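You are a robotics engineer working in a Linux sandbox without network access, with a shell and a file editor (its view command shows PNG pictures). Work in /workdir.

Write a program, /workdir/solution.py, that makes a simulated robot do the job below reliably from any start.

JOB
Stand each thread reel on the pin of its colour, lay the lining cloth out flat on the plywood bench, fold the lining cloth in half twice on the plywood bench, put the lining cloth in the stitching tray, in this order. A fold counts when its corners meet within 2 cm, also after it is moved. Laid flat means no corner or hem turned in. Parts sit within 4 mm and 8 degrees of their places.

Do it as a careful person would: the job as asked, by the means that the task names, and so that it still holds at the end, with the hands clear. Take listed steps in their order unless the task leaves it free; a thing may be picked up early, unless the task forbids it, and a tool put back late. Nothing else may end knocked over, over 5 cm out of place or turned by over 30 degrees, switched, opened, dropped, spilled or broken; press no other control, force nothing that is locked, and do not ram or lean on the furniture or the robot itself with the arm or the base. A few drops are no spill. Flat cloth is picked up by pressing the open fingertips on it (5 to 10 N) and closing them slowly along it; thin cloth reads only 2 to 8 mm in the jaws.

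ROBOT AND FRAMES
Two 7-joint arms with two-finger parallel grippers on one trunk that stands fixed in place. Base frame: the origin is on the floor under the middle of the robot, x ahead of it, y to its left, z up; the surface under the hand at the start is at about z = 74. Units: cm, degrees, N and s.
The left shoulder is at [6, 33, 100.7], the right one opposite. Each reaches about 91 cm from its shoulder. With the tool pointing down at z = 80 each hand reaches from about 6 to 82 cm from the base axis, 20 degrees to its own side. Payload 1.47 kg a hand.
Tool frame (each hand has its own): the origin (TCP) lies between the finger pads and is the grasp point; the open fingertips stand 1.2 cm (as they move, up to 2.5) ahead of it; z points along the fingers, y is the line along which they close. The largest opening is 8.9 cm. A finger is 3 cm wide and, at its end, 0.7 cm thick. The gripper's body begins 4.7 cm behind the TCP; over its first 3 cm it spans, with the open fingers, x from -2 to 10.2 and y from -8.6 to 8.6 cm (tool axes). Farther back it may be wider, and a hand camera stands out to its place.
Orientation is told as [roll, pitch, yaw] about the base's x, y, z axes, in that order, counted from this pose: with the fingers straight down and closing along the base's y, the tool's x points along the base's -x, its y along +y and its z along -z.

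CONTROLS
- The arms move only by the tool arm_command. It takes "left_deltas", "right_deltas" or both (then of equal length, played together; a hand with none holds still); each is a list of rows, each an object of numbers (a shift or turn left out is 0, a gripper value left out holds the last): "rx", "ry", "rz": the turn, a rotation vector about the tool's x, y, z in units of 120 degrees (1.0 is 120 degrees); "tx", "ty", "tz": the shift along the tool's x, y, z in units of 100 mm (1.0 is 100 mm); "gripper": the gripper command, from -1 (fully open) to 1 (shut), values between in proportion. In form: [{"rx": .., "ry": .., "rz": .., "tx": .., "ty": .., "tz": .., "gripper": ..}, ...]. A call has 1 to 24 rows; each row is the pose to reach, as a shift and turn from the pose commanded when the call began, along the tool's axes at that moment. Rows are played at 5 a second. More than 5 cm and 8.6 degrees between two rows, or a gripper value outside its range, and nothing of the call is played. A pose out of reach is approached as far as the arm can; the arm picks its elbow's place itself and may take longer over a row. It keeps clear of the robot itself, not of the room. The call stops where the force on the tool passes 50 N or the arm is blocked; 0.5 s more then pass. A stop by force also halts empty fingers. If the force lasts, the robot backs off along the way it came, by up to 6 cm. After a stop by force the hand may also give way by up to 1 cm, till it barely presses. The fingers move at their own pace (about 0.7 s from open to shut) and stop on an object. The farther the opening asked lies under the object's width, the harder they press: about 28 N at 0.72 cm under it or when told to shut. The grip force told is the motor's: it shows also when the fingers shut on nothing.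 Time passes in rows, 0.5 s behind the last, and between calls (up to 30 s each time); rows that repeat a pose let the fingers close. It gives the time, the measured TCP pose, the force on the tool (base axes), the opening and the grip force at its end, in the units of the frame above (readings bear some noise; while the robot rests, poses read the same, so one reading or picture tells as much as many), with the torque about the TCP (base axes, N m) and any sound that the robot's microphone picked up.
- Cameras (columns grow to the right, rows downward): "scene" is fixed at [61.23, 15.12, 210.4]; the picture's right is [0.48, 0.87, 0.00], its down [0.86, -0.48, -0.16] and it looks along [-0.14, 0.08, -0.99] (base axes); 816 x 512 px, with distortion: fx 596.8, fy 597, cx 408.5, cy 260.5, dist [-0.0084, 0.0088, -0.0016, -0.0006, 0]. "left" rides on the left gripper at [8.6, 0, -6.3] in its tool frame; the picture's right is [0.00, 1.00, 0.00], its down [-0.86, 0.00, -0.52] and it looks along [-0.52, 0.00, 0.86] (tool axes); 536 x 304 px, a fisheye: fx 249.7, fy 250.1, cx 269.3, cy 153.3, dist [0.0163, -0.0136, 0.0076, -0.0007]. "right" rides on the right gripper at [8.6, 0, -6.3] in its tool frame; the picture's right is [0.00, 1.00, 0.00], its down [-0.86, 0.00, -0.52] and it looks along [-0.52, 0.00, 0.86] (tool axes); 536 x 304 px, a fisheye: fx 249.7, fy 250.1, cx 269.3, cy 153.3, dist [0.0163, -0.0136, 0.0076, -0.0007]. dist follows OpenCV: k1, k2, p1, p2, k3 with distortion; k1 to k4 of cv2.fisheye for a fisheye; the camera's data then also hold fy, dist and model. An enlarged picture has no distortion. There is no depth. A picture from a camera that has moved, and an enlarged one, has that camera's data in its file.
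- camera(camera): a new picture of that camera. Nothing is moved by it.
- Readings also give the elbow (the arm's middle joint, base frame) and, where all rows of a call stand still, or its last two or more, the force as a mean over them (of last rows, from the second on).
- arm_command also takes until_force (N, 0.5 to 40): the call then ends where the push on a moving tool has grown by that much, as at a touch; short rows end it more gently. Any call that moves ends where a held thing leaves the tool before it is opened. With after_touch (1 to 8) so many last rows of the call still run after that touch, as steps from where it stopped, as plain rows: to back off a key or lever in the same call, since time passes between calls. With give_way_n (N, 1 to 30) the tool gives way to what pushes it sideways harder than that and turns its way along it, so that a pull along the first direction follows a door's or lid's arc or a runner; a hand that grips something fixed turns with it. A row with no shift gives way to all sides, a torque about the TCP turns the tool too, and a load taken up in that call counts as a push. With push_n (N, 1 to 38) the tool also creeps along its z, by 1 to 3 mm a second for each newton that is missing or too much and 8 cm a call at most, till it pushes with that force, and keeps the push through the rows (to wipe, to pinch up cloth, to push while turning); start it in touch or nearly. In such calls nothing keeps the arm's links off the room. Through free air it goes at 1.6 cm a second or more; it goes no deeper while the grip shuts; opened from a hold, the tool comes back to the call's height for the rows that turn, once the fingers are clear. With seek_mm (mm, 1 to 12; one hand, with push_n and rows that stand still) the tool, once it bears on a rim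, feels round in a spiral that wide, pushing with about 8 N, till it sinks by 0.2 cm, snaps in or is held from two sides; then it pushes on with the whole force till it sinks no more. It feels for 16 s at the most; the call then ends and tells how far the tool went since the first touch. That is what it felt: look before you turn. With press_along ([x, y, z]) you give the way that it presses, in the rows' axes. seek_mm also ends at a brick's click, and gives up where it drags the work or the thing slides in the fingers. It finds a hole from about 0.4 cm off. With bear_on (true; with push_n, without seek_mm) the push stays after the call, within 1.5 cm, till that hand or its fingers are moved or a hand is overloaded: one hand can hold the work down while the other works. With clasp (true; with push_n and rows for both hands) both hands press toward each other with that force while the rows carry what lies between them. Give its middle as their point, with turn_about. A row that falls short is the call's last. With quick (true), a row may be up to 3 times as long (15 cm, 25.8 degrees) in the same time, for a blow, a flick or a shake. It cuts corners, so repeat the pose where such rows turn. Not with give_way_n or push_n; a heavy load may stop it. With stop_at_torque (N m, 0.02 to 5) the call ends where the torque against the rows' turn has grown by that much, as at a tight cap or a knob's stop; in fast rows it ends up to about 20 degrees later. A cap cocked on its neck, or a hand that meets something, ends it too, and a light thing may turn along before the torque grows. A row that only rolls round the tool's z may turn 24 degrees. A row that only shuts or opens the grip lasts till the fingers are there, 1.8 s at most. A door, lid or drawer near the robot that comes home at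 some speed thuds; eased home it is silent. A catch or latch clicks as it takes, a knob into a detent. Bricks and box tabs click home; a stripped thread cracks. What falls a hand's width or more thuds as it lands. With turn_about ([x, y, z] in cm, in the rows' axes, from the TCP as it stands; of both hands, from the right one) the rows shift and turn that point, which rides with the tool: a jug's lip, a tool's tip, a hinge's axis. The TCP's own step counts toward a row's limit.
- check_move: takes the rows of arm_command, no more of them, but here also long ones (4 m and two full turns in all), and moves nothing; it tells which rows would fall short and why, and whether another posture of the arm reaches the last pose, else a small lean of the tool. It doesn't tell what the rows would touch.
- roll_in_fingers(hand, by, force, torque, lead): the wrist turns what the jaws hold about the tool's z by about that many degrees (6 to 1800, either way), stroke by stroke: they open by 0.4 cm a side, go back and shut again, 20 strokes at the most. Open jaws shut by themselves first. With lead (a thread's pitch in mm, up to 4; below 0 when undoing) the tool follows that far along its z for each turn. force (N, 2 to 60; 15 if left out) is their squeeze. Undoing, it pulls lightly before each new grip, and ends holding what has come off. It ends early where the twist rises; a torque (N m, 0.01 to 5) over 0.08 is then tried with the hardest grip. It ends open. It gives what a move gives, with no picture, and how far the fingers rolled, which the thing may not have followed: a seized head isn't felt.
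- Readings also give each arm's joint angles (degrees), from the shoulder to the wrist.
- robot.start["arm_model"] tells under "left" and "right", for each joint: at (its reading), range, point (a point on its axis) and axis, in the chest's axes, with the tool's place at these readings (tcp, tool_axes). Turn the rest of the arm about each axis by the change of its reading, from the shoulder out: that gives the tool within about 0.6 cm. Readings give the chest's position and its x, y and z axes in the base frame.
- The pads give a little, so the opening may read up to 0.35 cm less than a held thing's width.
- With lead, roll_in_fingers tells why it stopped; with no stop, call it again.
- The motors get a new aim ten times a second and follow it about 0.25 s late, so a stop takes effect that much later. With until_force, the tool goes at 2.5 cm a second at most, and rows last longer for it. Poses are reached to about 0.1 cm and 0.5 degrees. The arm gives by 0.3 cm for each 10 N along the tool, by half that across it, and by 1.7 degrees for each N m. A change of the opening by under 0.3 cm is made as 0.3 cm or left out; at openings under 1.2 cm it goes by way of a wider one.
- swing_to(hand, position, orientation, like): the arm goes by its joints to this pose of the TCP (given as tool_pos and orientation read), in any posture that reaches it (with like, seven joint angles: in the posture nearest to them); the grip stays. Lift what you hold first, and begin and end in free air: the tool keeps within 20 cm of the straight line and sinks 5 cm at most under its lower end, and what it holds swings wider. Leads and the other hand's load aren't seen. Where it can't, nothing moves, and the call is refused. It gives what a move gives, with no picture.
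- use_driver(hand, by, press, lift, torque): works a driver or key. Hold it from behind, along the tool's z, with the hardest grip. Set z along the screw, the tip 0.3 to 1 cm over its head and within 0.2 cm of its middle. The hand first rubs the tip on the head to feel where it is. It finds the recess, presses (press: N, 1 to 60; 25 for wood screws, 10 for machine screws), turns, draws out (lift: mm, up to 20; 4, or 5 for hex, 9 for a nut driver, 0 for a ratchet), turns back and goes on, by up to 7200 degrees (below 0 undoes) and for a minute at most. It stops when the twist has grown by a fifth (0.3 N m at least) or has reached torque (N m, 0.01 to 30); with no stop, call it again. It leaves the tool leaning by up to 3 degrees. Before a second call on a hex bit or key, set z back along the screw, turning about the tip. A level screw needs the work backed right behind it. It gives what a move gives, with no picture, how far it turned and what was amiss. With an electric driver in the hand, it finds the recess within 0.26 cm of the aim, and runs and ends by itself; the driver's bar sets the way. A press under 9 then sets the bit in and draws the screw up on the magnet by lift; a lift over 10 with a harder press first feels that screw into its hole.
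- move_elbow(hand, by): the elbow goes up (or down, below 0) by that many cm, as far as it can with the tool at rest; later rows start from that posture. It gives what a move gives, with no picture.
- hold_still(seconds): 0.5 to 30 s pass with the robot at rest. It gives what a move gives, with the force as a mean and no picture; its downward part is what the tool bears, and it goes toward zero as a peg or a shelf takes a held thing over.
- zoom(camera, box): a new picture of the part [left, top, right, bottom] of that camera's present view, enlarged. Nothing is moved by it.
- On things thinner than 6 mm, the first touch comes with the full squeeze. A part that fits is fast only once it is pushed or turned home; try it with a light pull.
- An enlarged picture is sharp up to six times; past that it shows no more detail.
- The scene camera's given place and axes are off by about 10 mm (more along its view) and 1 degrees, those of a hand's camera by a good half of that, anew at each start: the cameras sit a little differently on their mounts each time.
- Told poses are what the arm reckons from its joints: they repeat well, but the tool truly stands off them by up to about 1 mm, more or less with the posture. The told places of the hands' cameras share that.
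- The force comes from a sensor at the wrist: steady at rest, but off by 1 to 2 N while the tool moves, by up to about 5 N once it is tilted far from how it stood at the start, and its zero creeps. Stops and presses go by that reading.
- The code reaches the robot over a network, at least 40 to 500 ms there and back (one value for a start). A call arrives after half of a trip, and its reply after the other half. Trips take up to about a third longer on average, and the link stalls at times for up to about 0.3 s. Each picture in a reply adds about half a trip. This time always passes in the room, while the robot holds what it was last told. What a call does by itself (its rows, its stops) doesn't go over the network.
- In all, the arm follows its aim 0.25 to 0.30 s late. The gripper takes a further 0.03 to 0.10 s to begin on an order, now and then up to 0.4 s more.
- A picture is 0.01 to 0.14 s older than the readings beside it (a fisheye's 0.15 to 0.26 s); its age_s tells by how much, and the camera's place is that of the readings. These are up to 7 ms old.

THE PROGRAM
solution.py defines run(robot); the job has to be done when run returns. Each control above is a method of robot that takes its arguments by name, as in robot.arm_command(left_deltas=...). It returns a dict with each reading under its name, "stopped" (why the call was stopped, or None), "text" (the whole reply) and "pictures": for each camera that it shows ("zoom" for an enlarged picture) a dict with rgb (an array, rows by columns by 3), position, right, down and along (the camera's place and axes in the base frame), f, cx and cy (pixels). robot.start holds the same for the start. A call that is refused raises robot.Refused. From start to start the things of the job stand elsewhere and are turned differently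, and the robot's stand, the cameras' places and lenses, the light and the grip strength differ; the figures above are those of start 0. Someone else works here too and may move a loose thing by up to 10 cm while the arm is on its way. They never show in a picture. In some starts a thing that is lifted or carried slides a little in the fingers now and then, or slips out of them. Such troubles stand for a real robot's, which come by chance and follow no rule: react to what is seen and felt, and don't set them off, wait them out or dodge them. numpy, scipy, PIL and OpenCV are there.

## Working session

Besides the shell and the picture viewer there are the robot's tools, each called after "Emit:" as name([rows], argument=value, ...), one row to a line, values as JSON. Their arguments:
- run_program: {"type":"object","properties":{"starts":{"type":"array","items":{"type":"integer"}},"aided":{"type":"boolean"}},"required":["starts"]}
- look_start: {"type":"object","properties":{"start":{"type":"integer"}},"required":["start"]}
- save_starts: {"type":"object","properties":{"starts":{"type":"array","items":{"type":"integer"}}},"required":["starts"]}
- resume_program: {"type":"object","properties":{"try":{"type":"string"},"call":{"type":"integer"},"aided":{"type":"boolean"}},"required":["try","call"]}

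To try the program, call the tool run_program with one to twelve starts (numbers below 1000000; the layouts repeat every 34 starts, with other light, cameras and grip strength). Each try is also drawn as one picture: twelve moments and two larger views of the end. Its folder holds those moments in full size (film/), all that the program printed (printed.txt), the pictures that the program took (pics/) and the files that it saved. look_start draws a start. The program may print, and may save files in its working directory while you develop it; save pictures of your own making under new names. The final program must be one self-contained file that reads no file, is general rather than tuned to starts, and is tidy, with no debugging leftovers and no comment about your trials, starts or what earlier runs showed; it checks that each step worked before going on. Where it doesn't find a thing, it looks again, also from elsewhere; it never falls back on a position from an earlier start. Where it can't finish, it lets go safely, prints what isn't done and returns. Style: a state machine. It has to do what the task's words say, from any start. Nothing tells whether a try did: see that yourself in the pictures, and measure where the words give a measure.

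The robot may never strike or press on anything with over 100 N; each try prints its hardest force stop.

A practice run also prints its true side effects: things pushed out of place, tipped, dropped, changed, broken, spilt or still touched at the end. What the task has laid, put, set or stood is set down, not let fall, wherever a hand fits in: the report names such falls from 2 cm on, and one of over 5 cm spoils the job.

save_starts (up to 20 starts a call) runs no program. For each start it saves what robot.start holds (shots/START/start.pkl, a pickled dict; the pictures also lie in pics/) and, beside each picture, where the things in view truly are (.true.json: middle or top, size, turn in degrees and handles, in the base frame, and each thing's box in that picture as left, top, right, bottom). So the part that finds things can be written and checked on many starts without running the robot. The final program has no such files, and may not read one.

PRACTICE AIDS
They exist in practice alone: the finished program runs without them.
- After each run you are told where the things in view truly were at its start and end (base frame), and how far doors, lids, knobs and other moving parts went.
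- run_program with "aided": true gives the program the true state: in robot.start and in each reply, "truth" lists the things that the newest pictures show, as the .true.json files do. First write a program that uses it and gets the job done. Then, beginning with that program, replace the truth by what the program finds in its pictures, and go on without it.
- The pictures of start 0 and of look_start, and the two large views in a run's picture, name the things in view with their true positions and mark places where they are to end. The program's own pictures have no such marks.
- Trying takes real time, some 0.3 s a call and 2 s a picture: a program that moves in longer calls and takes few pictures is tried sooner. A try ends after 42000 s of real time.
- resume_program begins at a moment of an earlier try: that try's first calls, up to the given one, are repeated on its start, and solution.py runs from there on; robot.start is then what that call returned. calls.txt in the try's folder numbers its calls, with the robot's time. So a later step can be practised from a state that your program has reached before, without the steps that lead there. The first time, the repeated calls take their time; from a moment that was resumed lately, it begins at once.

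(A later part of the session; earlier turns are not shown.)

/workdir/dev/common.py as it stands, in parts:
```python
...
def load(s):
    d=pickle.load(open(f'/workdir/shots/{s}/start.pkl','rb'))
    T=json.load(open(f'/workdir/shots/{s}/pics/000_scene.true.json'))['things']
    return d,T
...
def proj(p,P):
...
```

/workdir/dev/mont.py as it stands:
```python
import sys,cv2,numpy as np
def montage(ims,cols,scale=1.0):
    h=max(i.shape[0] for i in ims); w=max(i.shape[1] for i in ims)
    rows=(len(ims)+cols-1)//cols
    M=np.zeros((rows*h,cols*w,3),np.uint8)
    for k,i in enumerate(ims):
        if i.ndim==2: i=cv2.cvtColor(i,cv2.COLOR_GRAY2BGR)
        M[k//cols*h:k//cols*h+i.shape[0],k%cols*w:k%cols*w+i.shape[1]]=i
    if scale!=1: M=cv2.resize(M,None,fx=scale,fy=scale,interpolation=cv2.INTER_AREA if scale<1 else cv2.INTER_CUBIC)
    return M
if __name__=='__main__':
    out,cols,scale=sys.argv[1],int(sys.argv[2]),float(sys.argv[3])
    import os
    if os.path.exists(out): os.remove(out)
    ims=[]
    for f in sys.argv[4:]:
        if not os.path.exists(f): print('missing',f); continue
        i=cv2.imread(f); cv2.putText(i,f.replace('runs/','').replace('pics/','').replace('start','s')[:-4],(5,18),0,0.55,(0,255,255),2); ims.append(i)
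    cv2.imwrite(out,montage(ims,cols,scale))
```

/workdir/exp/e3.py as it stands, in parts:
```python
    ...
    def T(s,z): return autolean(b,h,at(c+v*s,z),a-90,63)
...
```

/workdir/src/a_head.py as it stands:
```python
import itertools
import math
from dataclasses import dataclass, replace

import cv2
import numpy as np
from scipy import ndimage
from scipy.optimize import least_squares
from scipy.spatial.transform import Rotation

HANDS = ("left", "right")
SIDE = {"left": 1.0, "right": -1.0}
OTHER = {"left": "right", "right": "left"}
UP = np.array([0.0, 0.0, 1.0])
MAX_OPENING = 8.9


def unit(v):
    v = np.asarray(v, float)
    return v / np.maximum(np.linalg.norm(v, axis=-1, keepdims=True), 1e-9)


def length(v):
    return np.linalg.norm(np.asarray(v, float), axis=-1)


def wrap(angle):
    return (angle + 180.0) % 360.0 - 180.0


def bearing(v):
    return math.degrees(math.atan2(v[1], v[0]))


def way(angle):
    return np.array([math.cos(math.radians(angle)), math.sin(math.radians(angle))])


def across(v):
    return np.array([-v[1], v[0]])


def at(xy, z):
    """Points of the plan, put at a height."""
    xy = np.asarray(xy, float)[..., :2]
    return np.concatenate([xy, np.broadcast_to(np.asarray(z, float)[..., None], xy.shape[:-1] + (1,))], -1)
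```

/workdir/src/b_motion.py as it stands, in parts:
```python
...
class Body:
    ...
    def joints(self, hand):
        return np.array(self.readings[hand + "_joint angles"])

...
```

```bash
cd /workdir; for d in runs/006*; do echo $d $(head -2 $d/log.txt) $(grep real $d/log.txt | tail -1 | cut -c1-20); grep -E "RESULT|leant|LAID|FOLD|TRAY" $d/log.txt | sed -E "s/\{'name.*lies_open'//; s/'left'/l/g; s/'right'/r/g; s/RESULT//" | tr '\n' '|'; echo; done
```

```text
runs/006_start124 /workdir/runs/006_start124 VARIANT 3 (4.5, 0.7, 4.5, False) [180.1s real 1553] f
 {l: (3.5, -3.5, 0)} False {l: 1.41}| {r: (3.5, -3.5, 0)} False {r: 0.22}|LAID : 0.52}| {l: (3.5, -3.5, 0)} False {l: 0.22}| {r: (3.5, -3.5, 0)} False {r: 0.15}|LAID : 0.63}| {l: (3.5, -3.5, 0)} False {l: 0.18}| {r: (3.5, -3.5, 0)} False {r: 0.0}| {r: (3.5, -3.5, 0)} False {r: 0.18}|     ['the left forearm leant on something, up to 30 N', 'stops so far: 2']|LAID : 0.72}| {l: (4.5, 0.7, 4.5), r: (4.5, 0.7, 4.5)} False {l: 0.18, r: 0.0}| {r: (6.0, 0.7, 6.0)} False {r: 0.18}|     ['the left forearm leant on something, up to 39 N', 'stops so far: 3']|     ['the left forearm leant on something, up to 33 N', 'stops so far: 5']|LAID : 0.39}|
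runs/006_start127 /workdir/runs/006_start127 VARIANT 3 (4.5, 0.7, 4.5, False) [109.8s real 1092] d
 {l: (3.5, -3.5, 0)} False {l: 1.37}| {r: (3.5, -3.5, 0)} False {r: 0.2}|     ['the left forearm leant on something, up to 79 N', 'hardest press of base, trunk or arm so far: 75 N', 'stops so far: 2']|LAID : 0.36}| {l: (3.5, -3.5, 0)} False {l: 0.25}| {r: (3.5, -3.5, 0)} False {r: 0.2}|     ['the left forearm leant on something, up to 82 N', 'hardest press of base, trunk or arm so far: 75 N', 'stops so far: 4']|LAID : 0.25}|
runs/006_start158 /workdir/runs/006_start158 VARIANT 4 (3, -1, 3, False) [137.2s real 1278] f
 {l: (3.5, -3.5, 0)} False {l: 0.2}| {r: (3.5, -3.5, 0)} False {r: 0.2}|LAID : 0.47}| {l: (3.5, -3.5, 0)} False {l: 0.24}| {r: (3.5, -3.5, 0)} False {r: 0.27}|     ['the left forearm leant on something, up to 29 N']|LAID : 0.55}|     ['the left forearm leant on something, up to 23 N']| {l: (3.5, -3.5, 0)} False {l: 0.24}| {r: (3.5, -3.5, 0)} False {r: 0.24}|     ['the left forearm leant on something, up to 57 N', 'hardest press of base, trunk or arm so far: 53 N', 'stops so far: 2']|LAID : 0.78}| {l: (3, -1, 3), r: (3, -1, 3)} False {l: 0.2, r: 0.2}|     ['the left forearm leant on something, up to 29 N', 'hardest press of base, trunk or arm so far: 53 N', 'stops so far: 3']|     ['the left forearm leant on something, up to 39 N', 'hardest press of base, trunk or arm so far: 53 N', 'stops so far: 5']|LAID : 0.46}|
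runs/006_start161 /workdir/runs/006_start161 VARIANT 4 (3, -1, 3, False) [72.4s real 754] dow
 {l: (3.5, -3.5, 0)} False {l: 0.24}| {r: (3.5, -3.5, 0)} False {r: 0.21}|LAID : 0.38}| {l: (3.5, -3.5, 0)} False {l: 0.21}|
runs/006_start192 /workdir/runs/006_start192 VARIANT 5 (2, -1, 2, False) [173.8s real 1470] i
 {l: (3.5, -3.5, 0)} False {l: 0.22}| {r: (3.5, -3.5, 0)} False {r: 0.29}|LAID : 0.51}| {l: (3.5, -3.5, 0)} False {l: 0.29}| {r: (3.5, -3.5, 0)} False {r: 0.25}|     ['the left forearm leant on something, up to 40 N', 'hardest press of base, trunk or arm so far: 40 N']|LAID : 0.9}|     ['the left forearm leant on something, up to 40 N', 'hardest press of base, trunk or arm so far: 40 N']| {l: (2, -1, 2), r: (2, -1, 2)} False {l: 0.0, r: 0.0}| {l: (3.5, -1, 3.5), r: (3.5, -1, 3.5)} False {l: 0.22, r: 0.22}|     ['the left forearm leant on something, up to 89 N', 'hardest press of base, trunk or arm so far: 82 N', 'stops so far: 2']|LAID : 0.98}| {l: (2, -1, 2), r: (2, -1, 2)} False {l: 0.14, r: 0.0}| {r: (3.5, -1, 3.5)} False {r: 0.22}|     ['the left forearm leant on something, up to 49 N', 'hardest press of base, trunk or arm so far: 82 N', 'stops so far: 3']|FOLD1 [[2.0, 0.3], [2.3, 0.1]] : 0.52}|     ['the left forearm leant on something, up to 6 N', 'hardest press of base, trunk or arm so far: 82 N', 'stops so far: 4']|     ['the left forearm leant on something, up to 4 N', 'hardest press of base, trunk or arm so far: 82 N', 'stops so far: 4']| {r: (2.5, -1.5, 2.5)} False {r: 0.29}|     ['the left forearm leant on something, up to 6 N', 'hardest press of base, trunk or arm so far: 82 N', 'stops so far: 5, the hardest at 63 N']|FOLD2 [[2.1, 0.4], [4.3, 0.0], [2.0, -0.7], [0.0, 0.0]] : 0.26}| {r: (3.5, -2, 3.5)} False {r: 0.29}|TRAY [[1.6, 1.7], [6.1, 9.8], [3.4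, 7.6], [0.0, 0.0]] : 0.24}|
runs/006_start195 /workdir/runs/006_start195 VARIANT 5 (2, -1, 2, False) [116.2s real 1153] d
 {l: (3.5, -3.5, 0)} False {l: 1.28}| {r: (3.5, -3.5, 0)} False {r: 1.25}|LAID : 0.57}| {l: (3.5, -3.5, 0)} False {l: 0.24}| {r: (3.5, -3.5, 0)} False {r: 0.32}|     ['the left forearm leant on something, up to 62 N', 'hardest press of base, trunk or arm so far: 48 N', 'stops so far: 2']|LAID : 0.3}| {l: (3.5, -3.5, 0)} False {l: 0.32}|
runs/006_start25 /workdir/runs/006_start25 VARIANT 0 (3, -1, 3, True) [157.9s real 1503] d
 {l: (3.5, -3.5, 0)} False {l: 1.3}| {r: (3.5, -3.5, 0)} False {r: 0.22}|LAID : 0.54}| {l: (3.5, -3.5, 0)} False {l: 0.25}| {r: (3.5, -3.5, 0)} False {r: 0.25}|LAID : 0.24}| {l: (3.5, -3.5, 0)} False {l: 0.22}| {r: (3.5, -3.5, 0)} False {r: 0.22}|     ['the left forearm leant on something, up to 77 N', 'hardest press of base, trunk or arm so far: 73 N', 'stops so far: 2']|LAID : 0.38}| {l: (3.5, -3.5, 0)} False {l: 0.25}|
runs/006_start43 /workdir/runs/006_start43 VARIANT 1 (4.5, -1, 4.5, True) [171.5s real 1568] f
 {l: (3.5, -3.5, 0)} False {l: 0.19}| {r: (3.5, -3.5, 0)} False {r: 3.4}|LAID : 0.41}| {l: (3.5, -3.5, 0)} False {l: 0.24}| {r: (3.5, -3.5, 0)} False {r: 0.27}|     ['the left forearm leant on something, up to 43 N', 'stops so far: 1']|LAID : 0.42}|     ['the left forearm leant on something, up to 13 N', 'stops so far: 1']| {l: (3.5, -3.5, 0)} False {l: 0.19}| {r: (3.5, -3.5, 0)} False {r: 0.27}|     ['the left forearm leant on something, up to 50 N', 'hardest press of base, trunk or arm so far: 57 N', 'stops so far: 3']|LAID : 0.5}| {l: (3.5, -3.5, 0)} False {l: 0.24}| {r: (3.5, -3.5, 0)} False {r: 1.24}|     ['the left forearm leant on something, up to 43 N', 'hardest press of base, trunk or arm so far: 202 N', 'stops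 so far: 5']|LAID : 0.81}|
runs/006_start59 /workdir/runs/006_start59 VARIANT 1 (4.5, -1, 4.5, True) [128.5s real 1328] d
 {l: (3.5, -3.5, 0)} False {l: 0.72}| {r: (3.5, -3.5, 0)} False {r: 0.2}|LAID : 0.45}| {l: (3.5, -3.5, 0)} False {l: 0.28}| {r: (3.5, -3.5, 0)} False {r: 0.2}|     ['the left forearm leant on something, up to 72 N', 'hardest press of base, trunk or arm so far: 70 N', 'stops so far: 2']|LAID : 0.26}| {l: (3.5, -3.5, 0)} False {l: 0.36}|
runs/006_start77 /workdir/runs/006_start77 VARIANT 2 (3, -1, 1, False) [156.1s real 1347] i
 {l: (3.5, -3.5, 0)} False {l: 0.19}| {r: (3.5, -3.5, 0)} False {r: 0.24}|LAID : 0.79}| {l: (3, -1, 1), r: (3, -1, 1)} False {l: 0.0, r: 0.0}| {l: (4.5, -1, 2.5), r: (4.5, -1, 2.5)} False {l: 0.19, r: 0.19}|LAID : 0.99}| {l: (3, -1, 1), r: (3, -1, 1)} False {l: 0.0, r: 0.17}| {l: (4.5, -1, 2.5)} False {l: 0.19}|FOLD1 [[2.2, -0.1], [1.2, 0.0]] : 0.51}| {r: (3.5, -1.5, 1.5)} False {r: 0.41}|FOLD2 [[0.0, 0.0], [0.7, -0.5], [1.5, -0.2], [2.1, 0.0]] : 0.27}| {r: (4.5, -2, 2.5)} False {r: 0.19}|TRAY [[0.0, 0.0], [2.2, 13.0], [3.2, 9.9], [2.3, 2.3]] : 0.28}|
runs/006_start9 /workdir/runs/006_start9 VARIANT 0 (3, -1, 3, True) [167.9s real 1467] d
 {l: (3.5, -3.5, 0)} False {l: 0.2}| {r: (3.5, -3.5, 0)} False {r: 0.2}|LAID : 0.7}| {l: (3.5, -3.5, 0)} False {l: 0.24}| {r: (3.5, -3.5, 0)} False {r: 0.2}|     ['the left forearm leant on something, up to 80 N', 'hardest press of base, trunk or arm so far: 78 N', 'stops so far: 1']|LAID : 0.5}| {l: (3.5, -3.5, 0)} False {l: 0.2}| {r: (3.5, -3.5, 0)} False {r: 0.73}|     ['the left forearm leant on something, up to 44 N', 'hardest press of base, trunk or arm so far: 130 N', 'stops so far: 3']|LAID : 0.3}| {l: (3.5, -3.5, 0)} False {l: 0.2}|
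runs/006_start93 /workdir/runs/006_start93 VARIANT 2 (3, -1, 1, False) [74.6s real 733] dow
 {l: (3.5, -3.5, 0)} False {l: 1.05}| {r: (3.5, -3.5, 0)} False {r: 0.2}|     ['the left forearm leant on something, up to 85 N', 'hardest press of base, trunk or arm so far: 84 N', 'stops so far: 2']|LAID : 0.4}| {l: (3.5, -3.5, 0)} False {l: 0.2}|
```

```bash
cd /workdir && cat > dev/zs.py <<'E'
import sys,glob,json
# list zoom pictures of the scene camera (s) or of hands (h)
for d in sys.argv[2:]:
    for f in sorted(glob.glob(d+'/pics/*_zoom.json')):
        if (json.load(open(f))['position'][2]>170)==(sys.argv[1]=='s'): print(f[:-5]+'.png')
E
python3 dev/mont.py tmp/a.png 4 0.55 $(python3 dev/zs.py s runs/006_start77 runs/006_start192) $(ls runs/006_start77/pics/*scene.png | tail -1)
python3 - <<'E'
import json
for l in list(open('/workdir/runs/006_start158/joints.jsonl'))[:32]:
    r=json.loads(l)
    if 'left_deltas' in r['args']: print(r['left_tool_pos'],r['left_orientation'],r['left_joint angles'],r['left_elbow'],'LEANT' if 'leant' in str(r) else '')
E
```

```text
[45.05, 24.98, 100.02] [-0.1, -0.2, -120.0] [6.6, -14.7, 4.5, 126.7, 1.4, 68.1, 70.5] [3.59, 32.9, 130.42] 
[42.74, 15.01, 75.93] [0.1, -0.2, -56.4] [7.7, 13.2, 17.3, 141.8, -9.0, 25.7, 156.4] [17.31, 29.9, 128.1] 
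[42.75, 14.9, 76.53] [0.1, -0.3, -55.9] [7.6, 12.2, 17.6, 141.8, -8.0, 26.5, 156.2] [16.81, 29.89, 128.31] 
[42.63, 15.0, 78.23] [0.0, -0.1, -55.8] [7.1, 9.1, 18.5, 141.8, -5.7, 29.6, 154.5] [15.29, 30.19, 128.8] 
[42.63, 21.99, 81.26] [0.0, -0.1, -55.8] [1.4, -0.4, 15.3, 146.4, 0.4, 33.8, 140.6] [10.81, 31.51, 130.0] 
[50.05, 12.46, 123.93] [3.6, -1.4, -90.1] [9.1, 10.0, 20.0, 59.8, -4.1, 106.9, 117.3] [15.5, 29.71, 128.7] 
[50.13, 14.16, 123.94] [2.7, -1.2, -90.1] [7.7, 9.6, 19.0, 60.0, -3.5, 107.9, 115.2] [15.5, 30.01, 128.8] 
[32.04, 14.06, 78.4] [-0.3, 0.4, -89.9] [12.5, -5.6, 24.6, 158.6, 4.8, 27.0, 122.8] [7.39, 30.51, 130.29] 
[28.71, 14.1, 77.01] [-0.4, 0.5, -89.9] [15.1, -7.2, 26.6, 163.8, 7.8, 23.4, 124.5] [6.31, 30.51, 130.41] 
[35.99, 13.95, 92.08] [0.1, -0.3, -90.3] [12.9, -20.2, 18.5, 144.2, 8.0, 55.0, 115.5] [0.31, 32.59, 129.9] 
[41.97, 28.07, 97.91] [0.2, 0.1, 160.2] [20.9, -21.6, -11.9, 135.9, -4.5, 65.3, -8.0] [0.79, 36.2, 129.81] 
[61.16, 3.33, 75.9] [-0.2, -0.1, -167.3] [30.3, 45.1, -2.5, 86.8, 2.2, 48.4, 39.8] [27.22, 20.9, 117.71] 
[61.14, 3.29, 76.5] [0.2, 0.3, -167.1] [30.3, 44.1, -2.5, 87.6, 2.3, 48.0, 39.9] [27.0, 21.0, 118.1] 
[61.13, 3.32, 78.25] [0.0, 0.1, -167.1] [30.4, 42.5, -2.6, 87.2, 2.1, 50.3, 40.0] [26.5, 21.2, 118.8] 
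[61.14, 10.26, 81.3] [0.0, 0.1, -167.1] [25.3, 34.1, -3.5, 95.8, 2.4, 50.0, 33.8] [24.91, 24.4, 122.0] 
[49.94, 12.7, 123.91] [3.7, -1.5, -90.1] [34.9, 8.9, -12.3, 61.0, 2.0, 106.3, 113.4] [14.5, 28.41, 128.81] 
[49.96, 15.31, 124.03] [2.5, -1.4, -90.3] [32.8, 8.2, -13.3, 61.4, 2.5, 107.8, 110.3] [14.41, 29.0, 129.0] 
[31.99, 15.14, 78.38] [-0.5, 0.4, -89.9] [37.8, -6.2, -3.5, 159.8, -1.0, 27.0, 125.4] [7.79, 32.0, 130.39] 
[28.62, 15.08, 77.06] [-0.5, 0.5, -89.9] [39.2, -7.8, -0.9, 165.2, -0.5, 23.3, 128.9] [7.0, 32.3, 130.41] 
[36.1, 14.94, 91.94] [-0.3, -0.2, -89.9] [38.0, -19.7, -6.9, 144.7, -2.5, 55.0, 123.1] [2.48, 36.5, 130.01] 
[41.95, 27.94, 98.08] [-0.2, 0.3, 160.3] [51.6, -27.9, -38.0, 135.4, -18.3, 68.0, 4.2] [2.3, 42.9, 128.49] LEANT
[59.55, 3.42, 75.9] [0.0, -0.2, -159.3] [50.9, 46.3, -27.6, 90.8, 26.3, 49.6, 33.9] [23.3, 15.6, 117.61] LEANT
[59.63, 3.53, 76.5] [-0.1, 0.1, -159.4] [51.1, 45.8, -27.9, 90.7, 25.8, 50.1, 34.2] [23.11, 15.71, 117.78] 
[59.58, 3.53, 78.29] [-0.2, 0.0, -159.4] [51.5, 43.9, -28.6, 90.7, 24.7, 51.9, 34.8] [22.72, 16.11, 118.6] 
[59.51, 10.58, 81.33] [0.0, 0.1, -159.3] [50.5, 36.0, -32.8, 99.6, 24.0, 51.4, 28.2] [21.38, 18.8, 121.8] 
```

View /workdir/tmp/a.png

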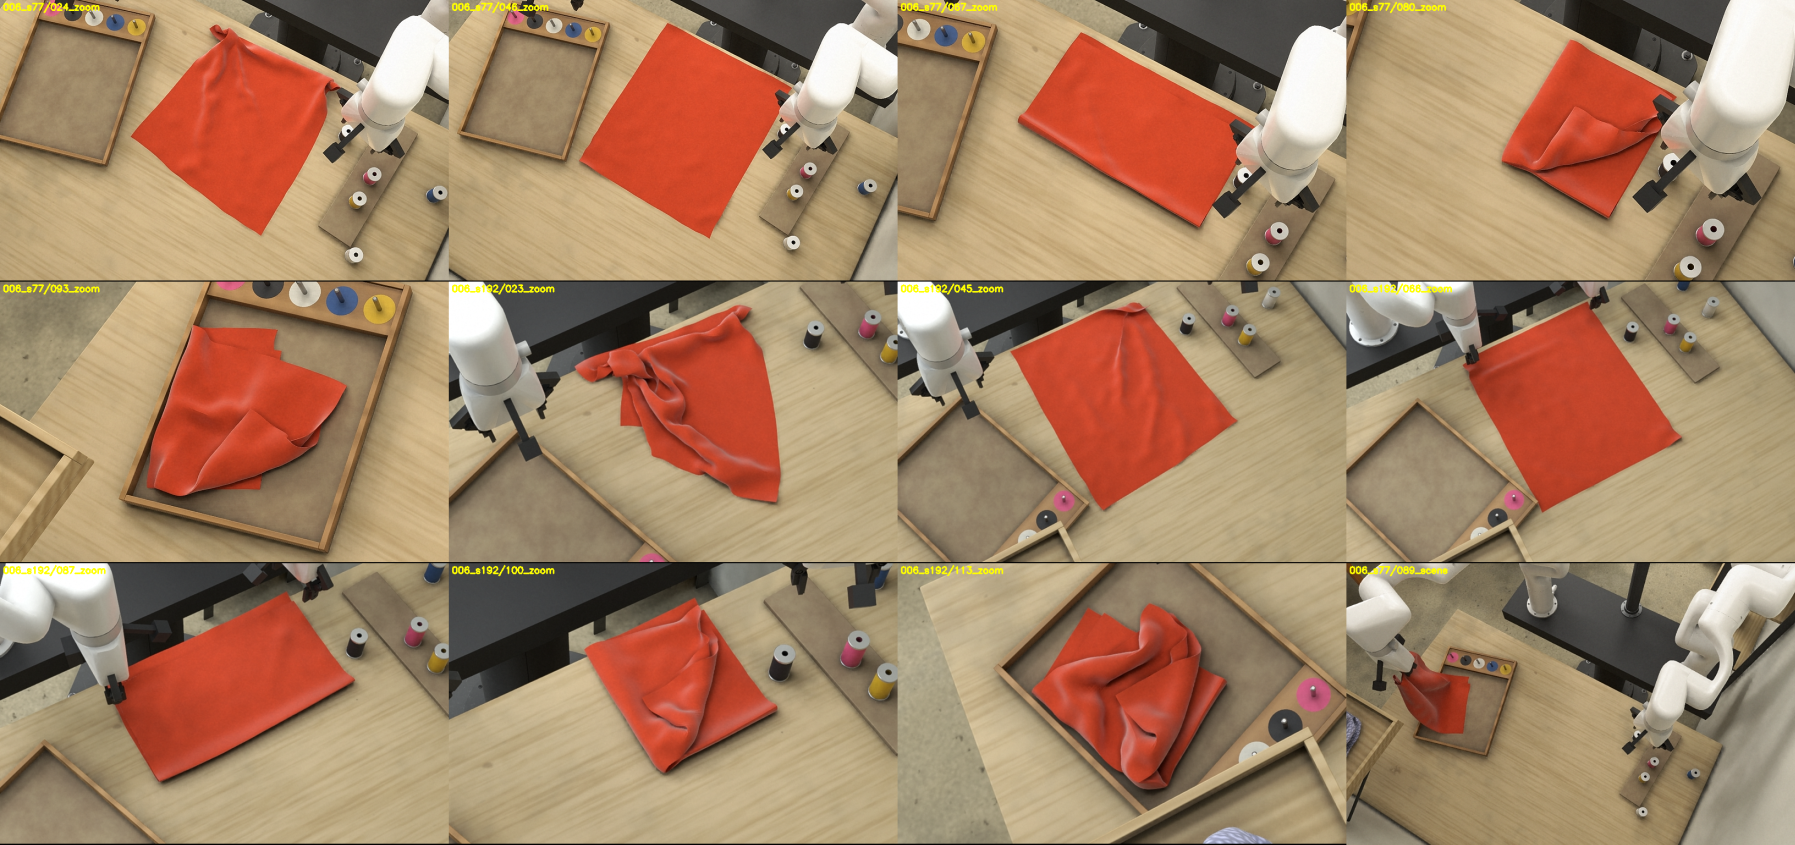

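```bash
cd /workdir && cat > dev/ikfit.py <<'E'
import json,glob,pickle,numpy as np
from scipy.spatial.transform import Rotation as Ro
M=pickle.load(open('/workdir/shots/0/start.pkl','rb'))['arm_model']
def rot(a,t):
    K=np.array([[0,-a[2],a[1]],[a[2],0,-a[0]],[-a[1],a[0],0]]);return np.eye(3)+np.sin(t)*K+(1-np.cos(t))*K@K
def fk(h,q):
    m=M[h];R=np.eye(3);t=np.array([0,0,100.7]);P=[];A=[];F=[]
    for i in range(7):
        a=np.array(m['axis'][i]);a/=np.linalg.norm(a);p=np.array(m['point'][i]);P.append(R@p+t);A.append(R@a)
        r=rot(a,np.radians(q[i]-m['at'][i]));t=t+R@(p-r@p);R=R@r
    return R@m['tcp']+t,R@np.array(m['tool_axes']).T,np.array(P),np.array(A)
if __name__=='__main__':
  np.set_printoptions(precision=2,suppress=True,linewidth=160)
  for h in M: print(h,*fk(h,np.zeros(7)),sep='\n')
  D=[]
  for f in glob.glob('/workdir/runs/00[56]*/joints.jsonl'):
    L=[json.loads(l) for l in open(f)]
    for a,b in zip(L,L[1:]):
        for h in M:
            if h+'_deltas' in b['args'] and not b['stopped'] and not a['stopped'] and 'leant' not in str(b) and np.abs(np.subtract(a[h+'_joint angles'],b[h+'_joint angles'])).max()>15: D.append((h,a[h+'_joint angles'],b['args'][h+'_deltas'],b[h+'_joint angles']))
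  print(len(D)); D=D[::3]
  def sim(h,q,rows,W,sub=2):
    q=np.array(q,float);p0,R0,_,_=fk(h,q);last=np.zeros(6)
    for r in rows:
        v=np.array([r[k] for k in('tx','ty','tz','rx','ry','rz')])
        for s in range(1,sub+1):
            u=last+(v-last)*s/sub;pt=p0+R0@u[:3]*10;Rt=R0@Ro.from_rotvec(u[3:]*120,degrees=True).as_matrix()
            for it in range(2):
                p,R,P,A=fk(h,q);J=np.vstack([np.cross(A,p-P).T/100,A.T]);e=np.r_[(pt-p)/100,Ro.from_matrix(Rt@R.T).as_rotvec()]
                q+=np.degrees((J*W).T@np.linalg.solve((J*W)@J.T+1e-5*np.eye(6),e))
        last=v
    return q
  E=[]
  for h,q,rows,q1 in D:
    qs=sim(h,q,rows,np.ones(7));e=np.linalg.norm(fk(h,qs)[2][3]-fk(h,q1)[2][3]);E.append(e)
    if e>1.5: print(h,np.array(q),np.array(q1),qs,round(e,1))
  print(np.percentile(E,[50,75,90,100]))
E
python3 dev/ikfit.py
```

```text
left
[ -4.11  32.99 188.92]
[[-1. -0.  0.]
 [ 0. -1.  0.]
 [ 0.  0.  1.]]
[[  6.    33.   100.7 ]
 [  6.    33.   100.7 ]
 [  6.01  33.   130.  ]
 [ 11.25  33.   130.  ]
 [  3.5   33.   164.24]
 [  3.5   33.   164.24]
 [ -4.11  32.99 173.94]]
[[ 0.  0. -1.]
 [ 0.  1.  0.]
 [ 0.  0. -1.]
 [ 0.  1.  0.]
 [-0.  0. -1.]
 [ 0.  1. -0.]
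 [-0. -0. -1.]]
right
[ -4.09 -33.   188.92]
[[-1. -0. -0.]
 [ 0. -1.  0.]
 [-0.  0.  1.]]
[[  6.   -33.   100.7 ]
 [  6.   -33.   100.7 ]
 [  6.   -33.   130.  ]
 [ 11.25 -33.   130.  ]
 [  3.51 -33.   164.25]
 [  3.51 -33.   164.25]
 [ -4.09 -33.   173.94]]
[[ 0.  0.  1.]
 [-0.  1.  0.]
 [-0. -0.  1.]
 [ 0.  1. -0.]
 [-0. -0.  1.]
 [ 0.  1. -0.]
 [-0.  0.  1.]]
286
right [154.5  43.5 -90.6 155.4  66.1  48.4  98.5] [ 140.8   39.4 -109.9  135.3   40.4   67.3   97. ] [ 143.81   36.09 -111.27  135.05   37.2    65.08  100.32] 1.8
right [ 53.   26.8   7.4 112.4   0.   36.5  54.6] [ 29.7 -34.2 -17.  139.6 -13.8  74.5  22.2] [ 22.63 -27.36 -18.27 139.51  -8.91  66.93   9.82] 3.5
right [-126.7   24.9  152.2  132.7  -12.2   69.9   31.7] [-116.   -28.3  151.5  121.1   23.4   35.9  133.5] [-128.03  -25.91  163.98  121.89   12.57   33.62  141.14] 2.9
right [ 45.6 -23.4 -21.4 132.8  -8.8  69.5  28.8] [  67.5   13.3  -20.1  110.8    5.5   57.  -142.8] [101.03  22.   -58.15 110.17  21.8   59.73 205.86] 6.1
right [  62.5   28.6  -12.4  110.2    8.6   42.2 -165.9] [ 91.4  24.  -49.9 104.   21.8  60.5  11.6] [  43.27   16.7     4.02  104.88   -1.39   58.53 -332.34] 8.2
right [ 53.9 -24.8 -28.5 132.4 -12.2  70.2  31.9] [ 102.3   -5.6  -55.3  138.7   -6.8   44.6 -137.9] [ 66.65  -3.48 -19.97 138.8   -1.76  44.4  218.28] 1.7
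right [ 166.5   63.4 -100.3  171.4   75.5   65.4   82.8] [110.7  38.6 -83.9 130.8  49.2  55.4 -15.3] [ 82.54  46.76 -57.58 114.21  52.89  50.5  -48.29] 10.7
right [ 164.1   31.8 -102.1  163.9   56.1   38.4  100.5] [ 139.4   46.8 -114.   138.9   44.5   71.3   88.8] [ 154.15   30.84 -123.63  140.62   29.13   61.06  101.22] 9.2
right [ 84.9 -36.2 -59.7 174.6 -53.8  39.8 162.1] [136.2 -41.8 -98.3 127.  -50.5  58.6  74.6] [ 156.58  -59.99 -114.02  104.42  -63.39   62.09   42.19] 12.4
[ 0.24  0.4   0.83 12.42]
```

```bash
cd /workdir && cat > src/b_arm.py <<'E'


# ---------------------------------------------------------------- arm model

# The stretched right arm, seen from its shoulder; the left one is its mirror image.
JOINT_POINTS = np.array([[0, 0, 0], [0, 0, 0], [0, 0, 29.3], [5.25, 0, 29.3],
                         [-2.5, 0, 63.55], [-2.5, 0, 63.55], [-10.1, 0, 73.25]])
TCP_POINT = np.array([-10.1, 0, 88.25])
JOINT_LOW = np.array([-168, -110, -168, 22, -168, -88, -168])
JOINT_HIGH = np.array([168, 112, 168, 174, 168, 170, 168])
# Balls that cover the links: link, middle, radius.
ARM_BALLS = np.array([
    [1, 0, -7, 0, 7], [1, 0, -5, 9, 6], [1, 0, 0, 17, 6], [2, 2, 1, 24, 6], [2, 5.25, 2, 29.3, 6],
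    [3, 5.25, -7, 29.3, 6], [3, 1, -7, 34, 5.5], [3, -2.5, -4, 38, 5.5], [3, -2.5, 0, 42, 5.5],
    [4, -2.5, 0, 48, 5], [4, -2.5, -3.5, 54, 4], [4, -2.5, -6, 59, 4], [4, -2.5, -5, 63.55, 5],
    [5, -2.5, 0, 63.55, 5], [5, -2.5, 4, 63.55, 5], [5, -10.1, 3, 63.55, 5], [5, -10.1, 0, 64.5, 5],
    [5, -10.1, 0, 70, 5]])
# Balls that cover the gripper and its camera, in the tool's frame.
HAND_BALLS = np.array([
    [0, 0, -13, 4.2], [0, 2.6, -9.5, 3], [0, -2.6, -9.5, 3], [0, 0, -6.7, 2.2],
    [5.5, 0, -12, 1.8], [8.8, 0, -10, 1.8], [9.0, 1.0, -7.0, 2.2], [9.0, -1.0, -7.0, 2.2]])
# The same for a finger: x, out from its pad, back from its tip, radius.
FINGER_BALLS = np.array([
    [1.05, 0.35, 0.5, 0.55], [-1.05, 0.35, 0.5, 0.55], [0, 0.35, 0.5, 0.55],
    [0.9, 0.6, 1.9, 0.75], [-0.9, 0.6, 1.9, 0.75], [0.7, 0.9, 3.4, 1.0], [-0.7, 0.9, 3.4, 1.0],
    [0, 1.7, 5.2, 1.8], [0, 2.5, 7.2, 2.0]])


def tip_ahead(opening):
    """How far the fingertips stand ahead of the TCP; they swing on links of 5.5 cm."""
    return np.sqrt(5.5 ** 2 - (np.asarray(opening) / 2 - 0.9) ** 2) - 3.0


class Arm:
    """Kinematics of one arm, for many postures (rows of joint angles) at once."""

    def __init__(self, hand, chest):
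        self.side = SIDE[hand]
        self.shoulder = np.asarray(chest) + [6.0, 33.0 * self.side, 0.0]

    def outward(self, pos):
        return bearing(np.asarray(pos)[:2] - self.shoulder[:2])

    def links(self, joints):
        """Each link's turn and the place of its joint."""
        count = len(joints)
        turn = np.broadcast_to(np.eye(3), (count, 3, 3))
        place = np.broadcast_to(self.shoulder, (count, 3))
        turns, places = [], []
        for k in range(7):
            place = place + turn @ (JOINT_POINTS[k] - JOINT_POINTS[max(k - 1, 0)])
            angle = np.radians(joints[:, k]) * (1.0 if k % 2 else -self.side)
            a, b, fixed = (2, 0, 1) if k % 2 else (0, 1, 2)
            step = np.zeros((count, 3, 3))
            step[:, fixed, fixed] = 1.0
            step[:, a, a] = step[:, b, b] = np.cos(angle)
            step[:, b, a] = np.sin(angle)
            step[:, a, b] = -step[:, b, a]
            turn = turn @ step
            turns.append(turn)
            places.append(place)
        return np.stack(turns, 1), np.stack(places, 1)

    @staticmethod
    def tool(turns, places):
        return places[:, 6] + turns[:, 6] @ (TCP_POINT - JOINT_POINTS[6]), turns[:, 6] * [-1.0, -1.0, 1.0]

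    def step_toward(self, joints, pos, axes, swivel=None):
        """One least-motion step toward tool poses. With swivel (degrees, outward positive)
        the elbow is steered too. Returns the new joints and the miss before the step, in cm."""
        turns, places = self.links(joints)
        tcp, tool_axes = self.tool(turns, places)
        spin = np.where((np.arange(7) % 2 == 1)[:, None], turns[..., 1], -self.side * turns[..., 2])
        jacobian = np.concatenate([np.cross(spin, tcp[:, None] - places) / 50.0, spin], 2)
        twist = 0.5 * np.cross(tool_axes, axes, axis=1).sum(2)
        error = np.concatenate([(pos - tcp) / 50.0, twist], 1)
        miss = 50.0 * length(error)
        if swivel is not None:
            tips = np.cross(spin, spin[:, 3:4])[..., 2:] * (np.arange(7) < 3)[:, None]
            wanted = -self.side * np.sin(np.radians(swivel))
            jacobian = np.concatenate([jacobian, 0.3 * tips], 2)
            error = np.column_stack([error, 0.3 * (wanted - spin[:, 3, 2])])
        damping = 1e-4 + 0.05 * np.square(error).sum(1)
        normal = jacobian.transpose(0, 2, 1) @ jacobian + damping[:, None, None] * np.eye(error.shape[1])
        return joints + np.degrees(jacobian @ np.linalg.solve(normal, error[..., None]))[..., 0], miss

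    def solve(self, poses, swivel=0.0):
        """Elbow-up postures for poses, and which of them are reached within the joints' ranges."""
        pos = np.array([p.pos for p in poses])
        axes = np.array([p.axes for p in poses])
        back = pos - 24.7 * axes[..., 2] - self.shoulder
        out = unit(back[:, :2])
        tilt = np.arctan2((axes[:, :2, 2] * out).sum(1), -axes[:, 2, 2])
        radius, height = length(back[:, :2]) - 7.6 * np.cos(tilt), back[:, 2] - 7.6 * np.sin(tilt)
        span = np.clip(np.hypot(radius, height), 12.0, 63.5)
        upper, fore = 29.77, 35.12
        shoulder = np.degrees(np.arctan2(radius, height)
                              - np.arccos((upper ** 2 + span ** 2 - fore ** 2) / (2 * upper * span))) - 10.2
        elbow = 202.9 - np.degrees(np.arccos((upper ** 2 + fore ** 2 - span ** 2) / (2 * upper * fore)))
        facing = np.degrees(np.arctan2(out[:, 1], out[:, 0]))
        roll = wrap(np.array([p.heading for p in poses]) - facing)
        zero = np.zeros(len(poses))
        joints = np.column_stack([-self.side * facing, shoulder, zero, elbow, zero,
                                  180 - np.degrees(tilt) - shoulder - elbow, self.side * roll])
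        for _ in range(14):
            joints, miss = self.step_toward(joints, pos, axes, swivel)
        return joints, (miss < 0.1) & self.in_range(joints)

    def follow(self, joints, poses):
        """The postures by which the arm follows poses from several first postures, and its misses."""
        postures, misses = [], []
        for pose in poses:
            for _ in range(4):
                joints, miss = self.step_toward(joints, pose.pos, pose.axes[None])
            postures.append(joints)
            misses.append(miss)
        return np.stack(postures, 1), np.stack(misses, 1)

    @staticmethod
    def in_range(joints):
        return ((joints > JOINT_LOW) & (joints < JOINT_HIGH)).all(-1)

    def balls(self, joints, opening):
        """Middles and radii of the balls that cover arm, hand and fingers, in that order."""
        turns, places = self.links(joints)
        link = ARM_BALLS[:, 0].astype(int)
        offsets = ARM_BALLS[:, 1:4] * [1.0, -self.side, 1.0] - JOINT_POINTS[link]
        middles = places[:, link] + (turns[:, link] @ offsets[..., None])[..., 0]
        hand, radii = hand_balls(*self.tool(turns, places), opening)
        return np.concatenate([middles, hand], 1), np.concatenate([ARM_BALLS[:, 4], radii])


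def hand_balls(pos, axes, opening):
    x, out, back, radius = FINGER_BALLS.T
    fingers = [np.column_stack([x, s * (opening / 2 + out), tip_ahead(opening) - back, radius]) for s in (1, -1)]
    balls = np.vstack([HAND_BALLS, *fingers])
    return pos[:, None] + balls[:, :3] @ axes.transpose(0, 2, 1), balls[:, 3]
E
cat > dev/ov.py <<'E'
from common import *
from mont import montage
exec(open('/workdir/src/a_head.py').read()+open('/workdir/src/b_arm.py').read())
ims=[]
for s in (17,30,27,19):
    d,T=load(s);p=d['pictures']['scene'];im=p['rgb'][...,::-1].copy()
    for h in HANDS:
        a=Arm(h,d['chest position']);c,r=a.balls(np.array([d[h+'_joint angles']]),8.9)
        for cc,rr in zip(c[0],r):
            uv=proj(p,cc);cv2.circle(im,tuple(uv.astype(int)),int(rr*p['f']/((cc-p['position'])@p['along'])),(0,0,255),1,cv2.LINE_AA)
    ims.append(im)
cv2.imwrite('/workdir/tmp/a.png',montage(ims,2,1.1))
E
python3 dev/ov.py
```

```text
(no output)
```

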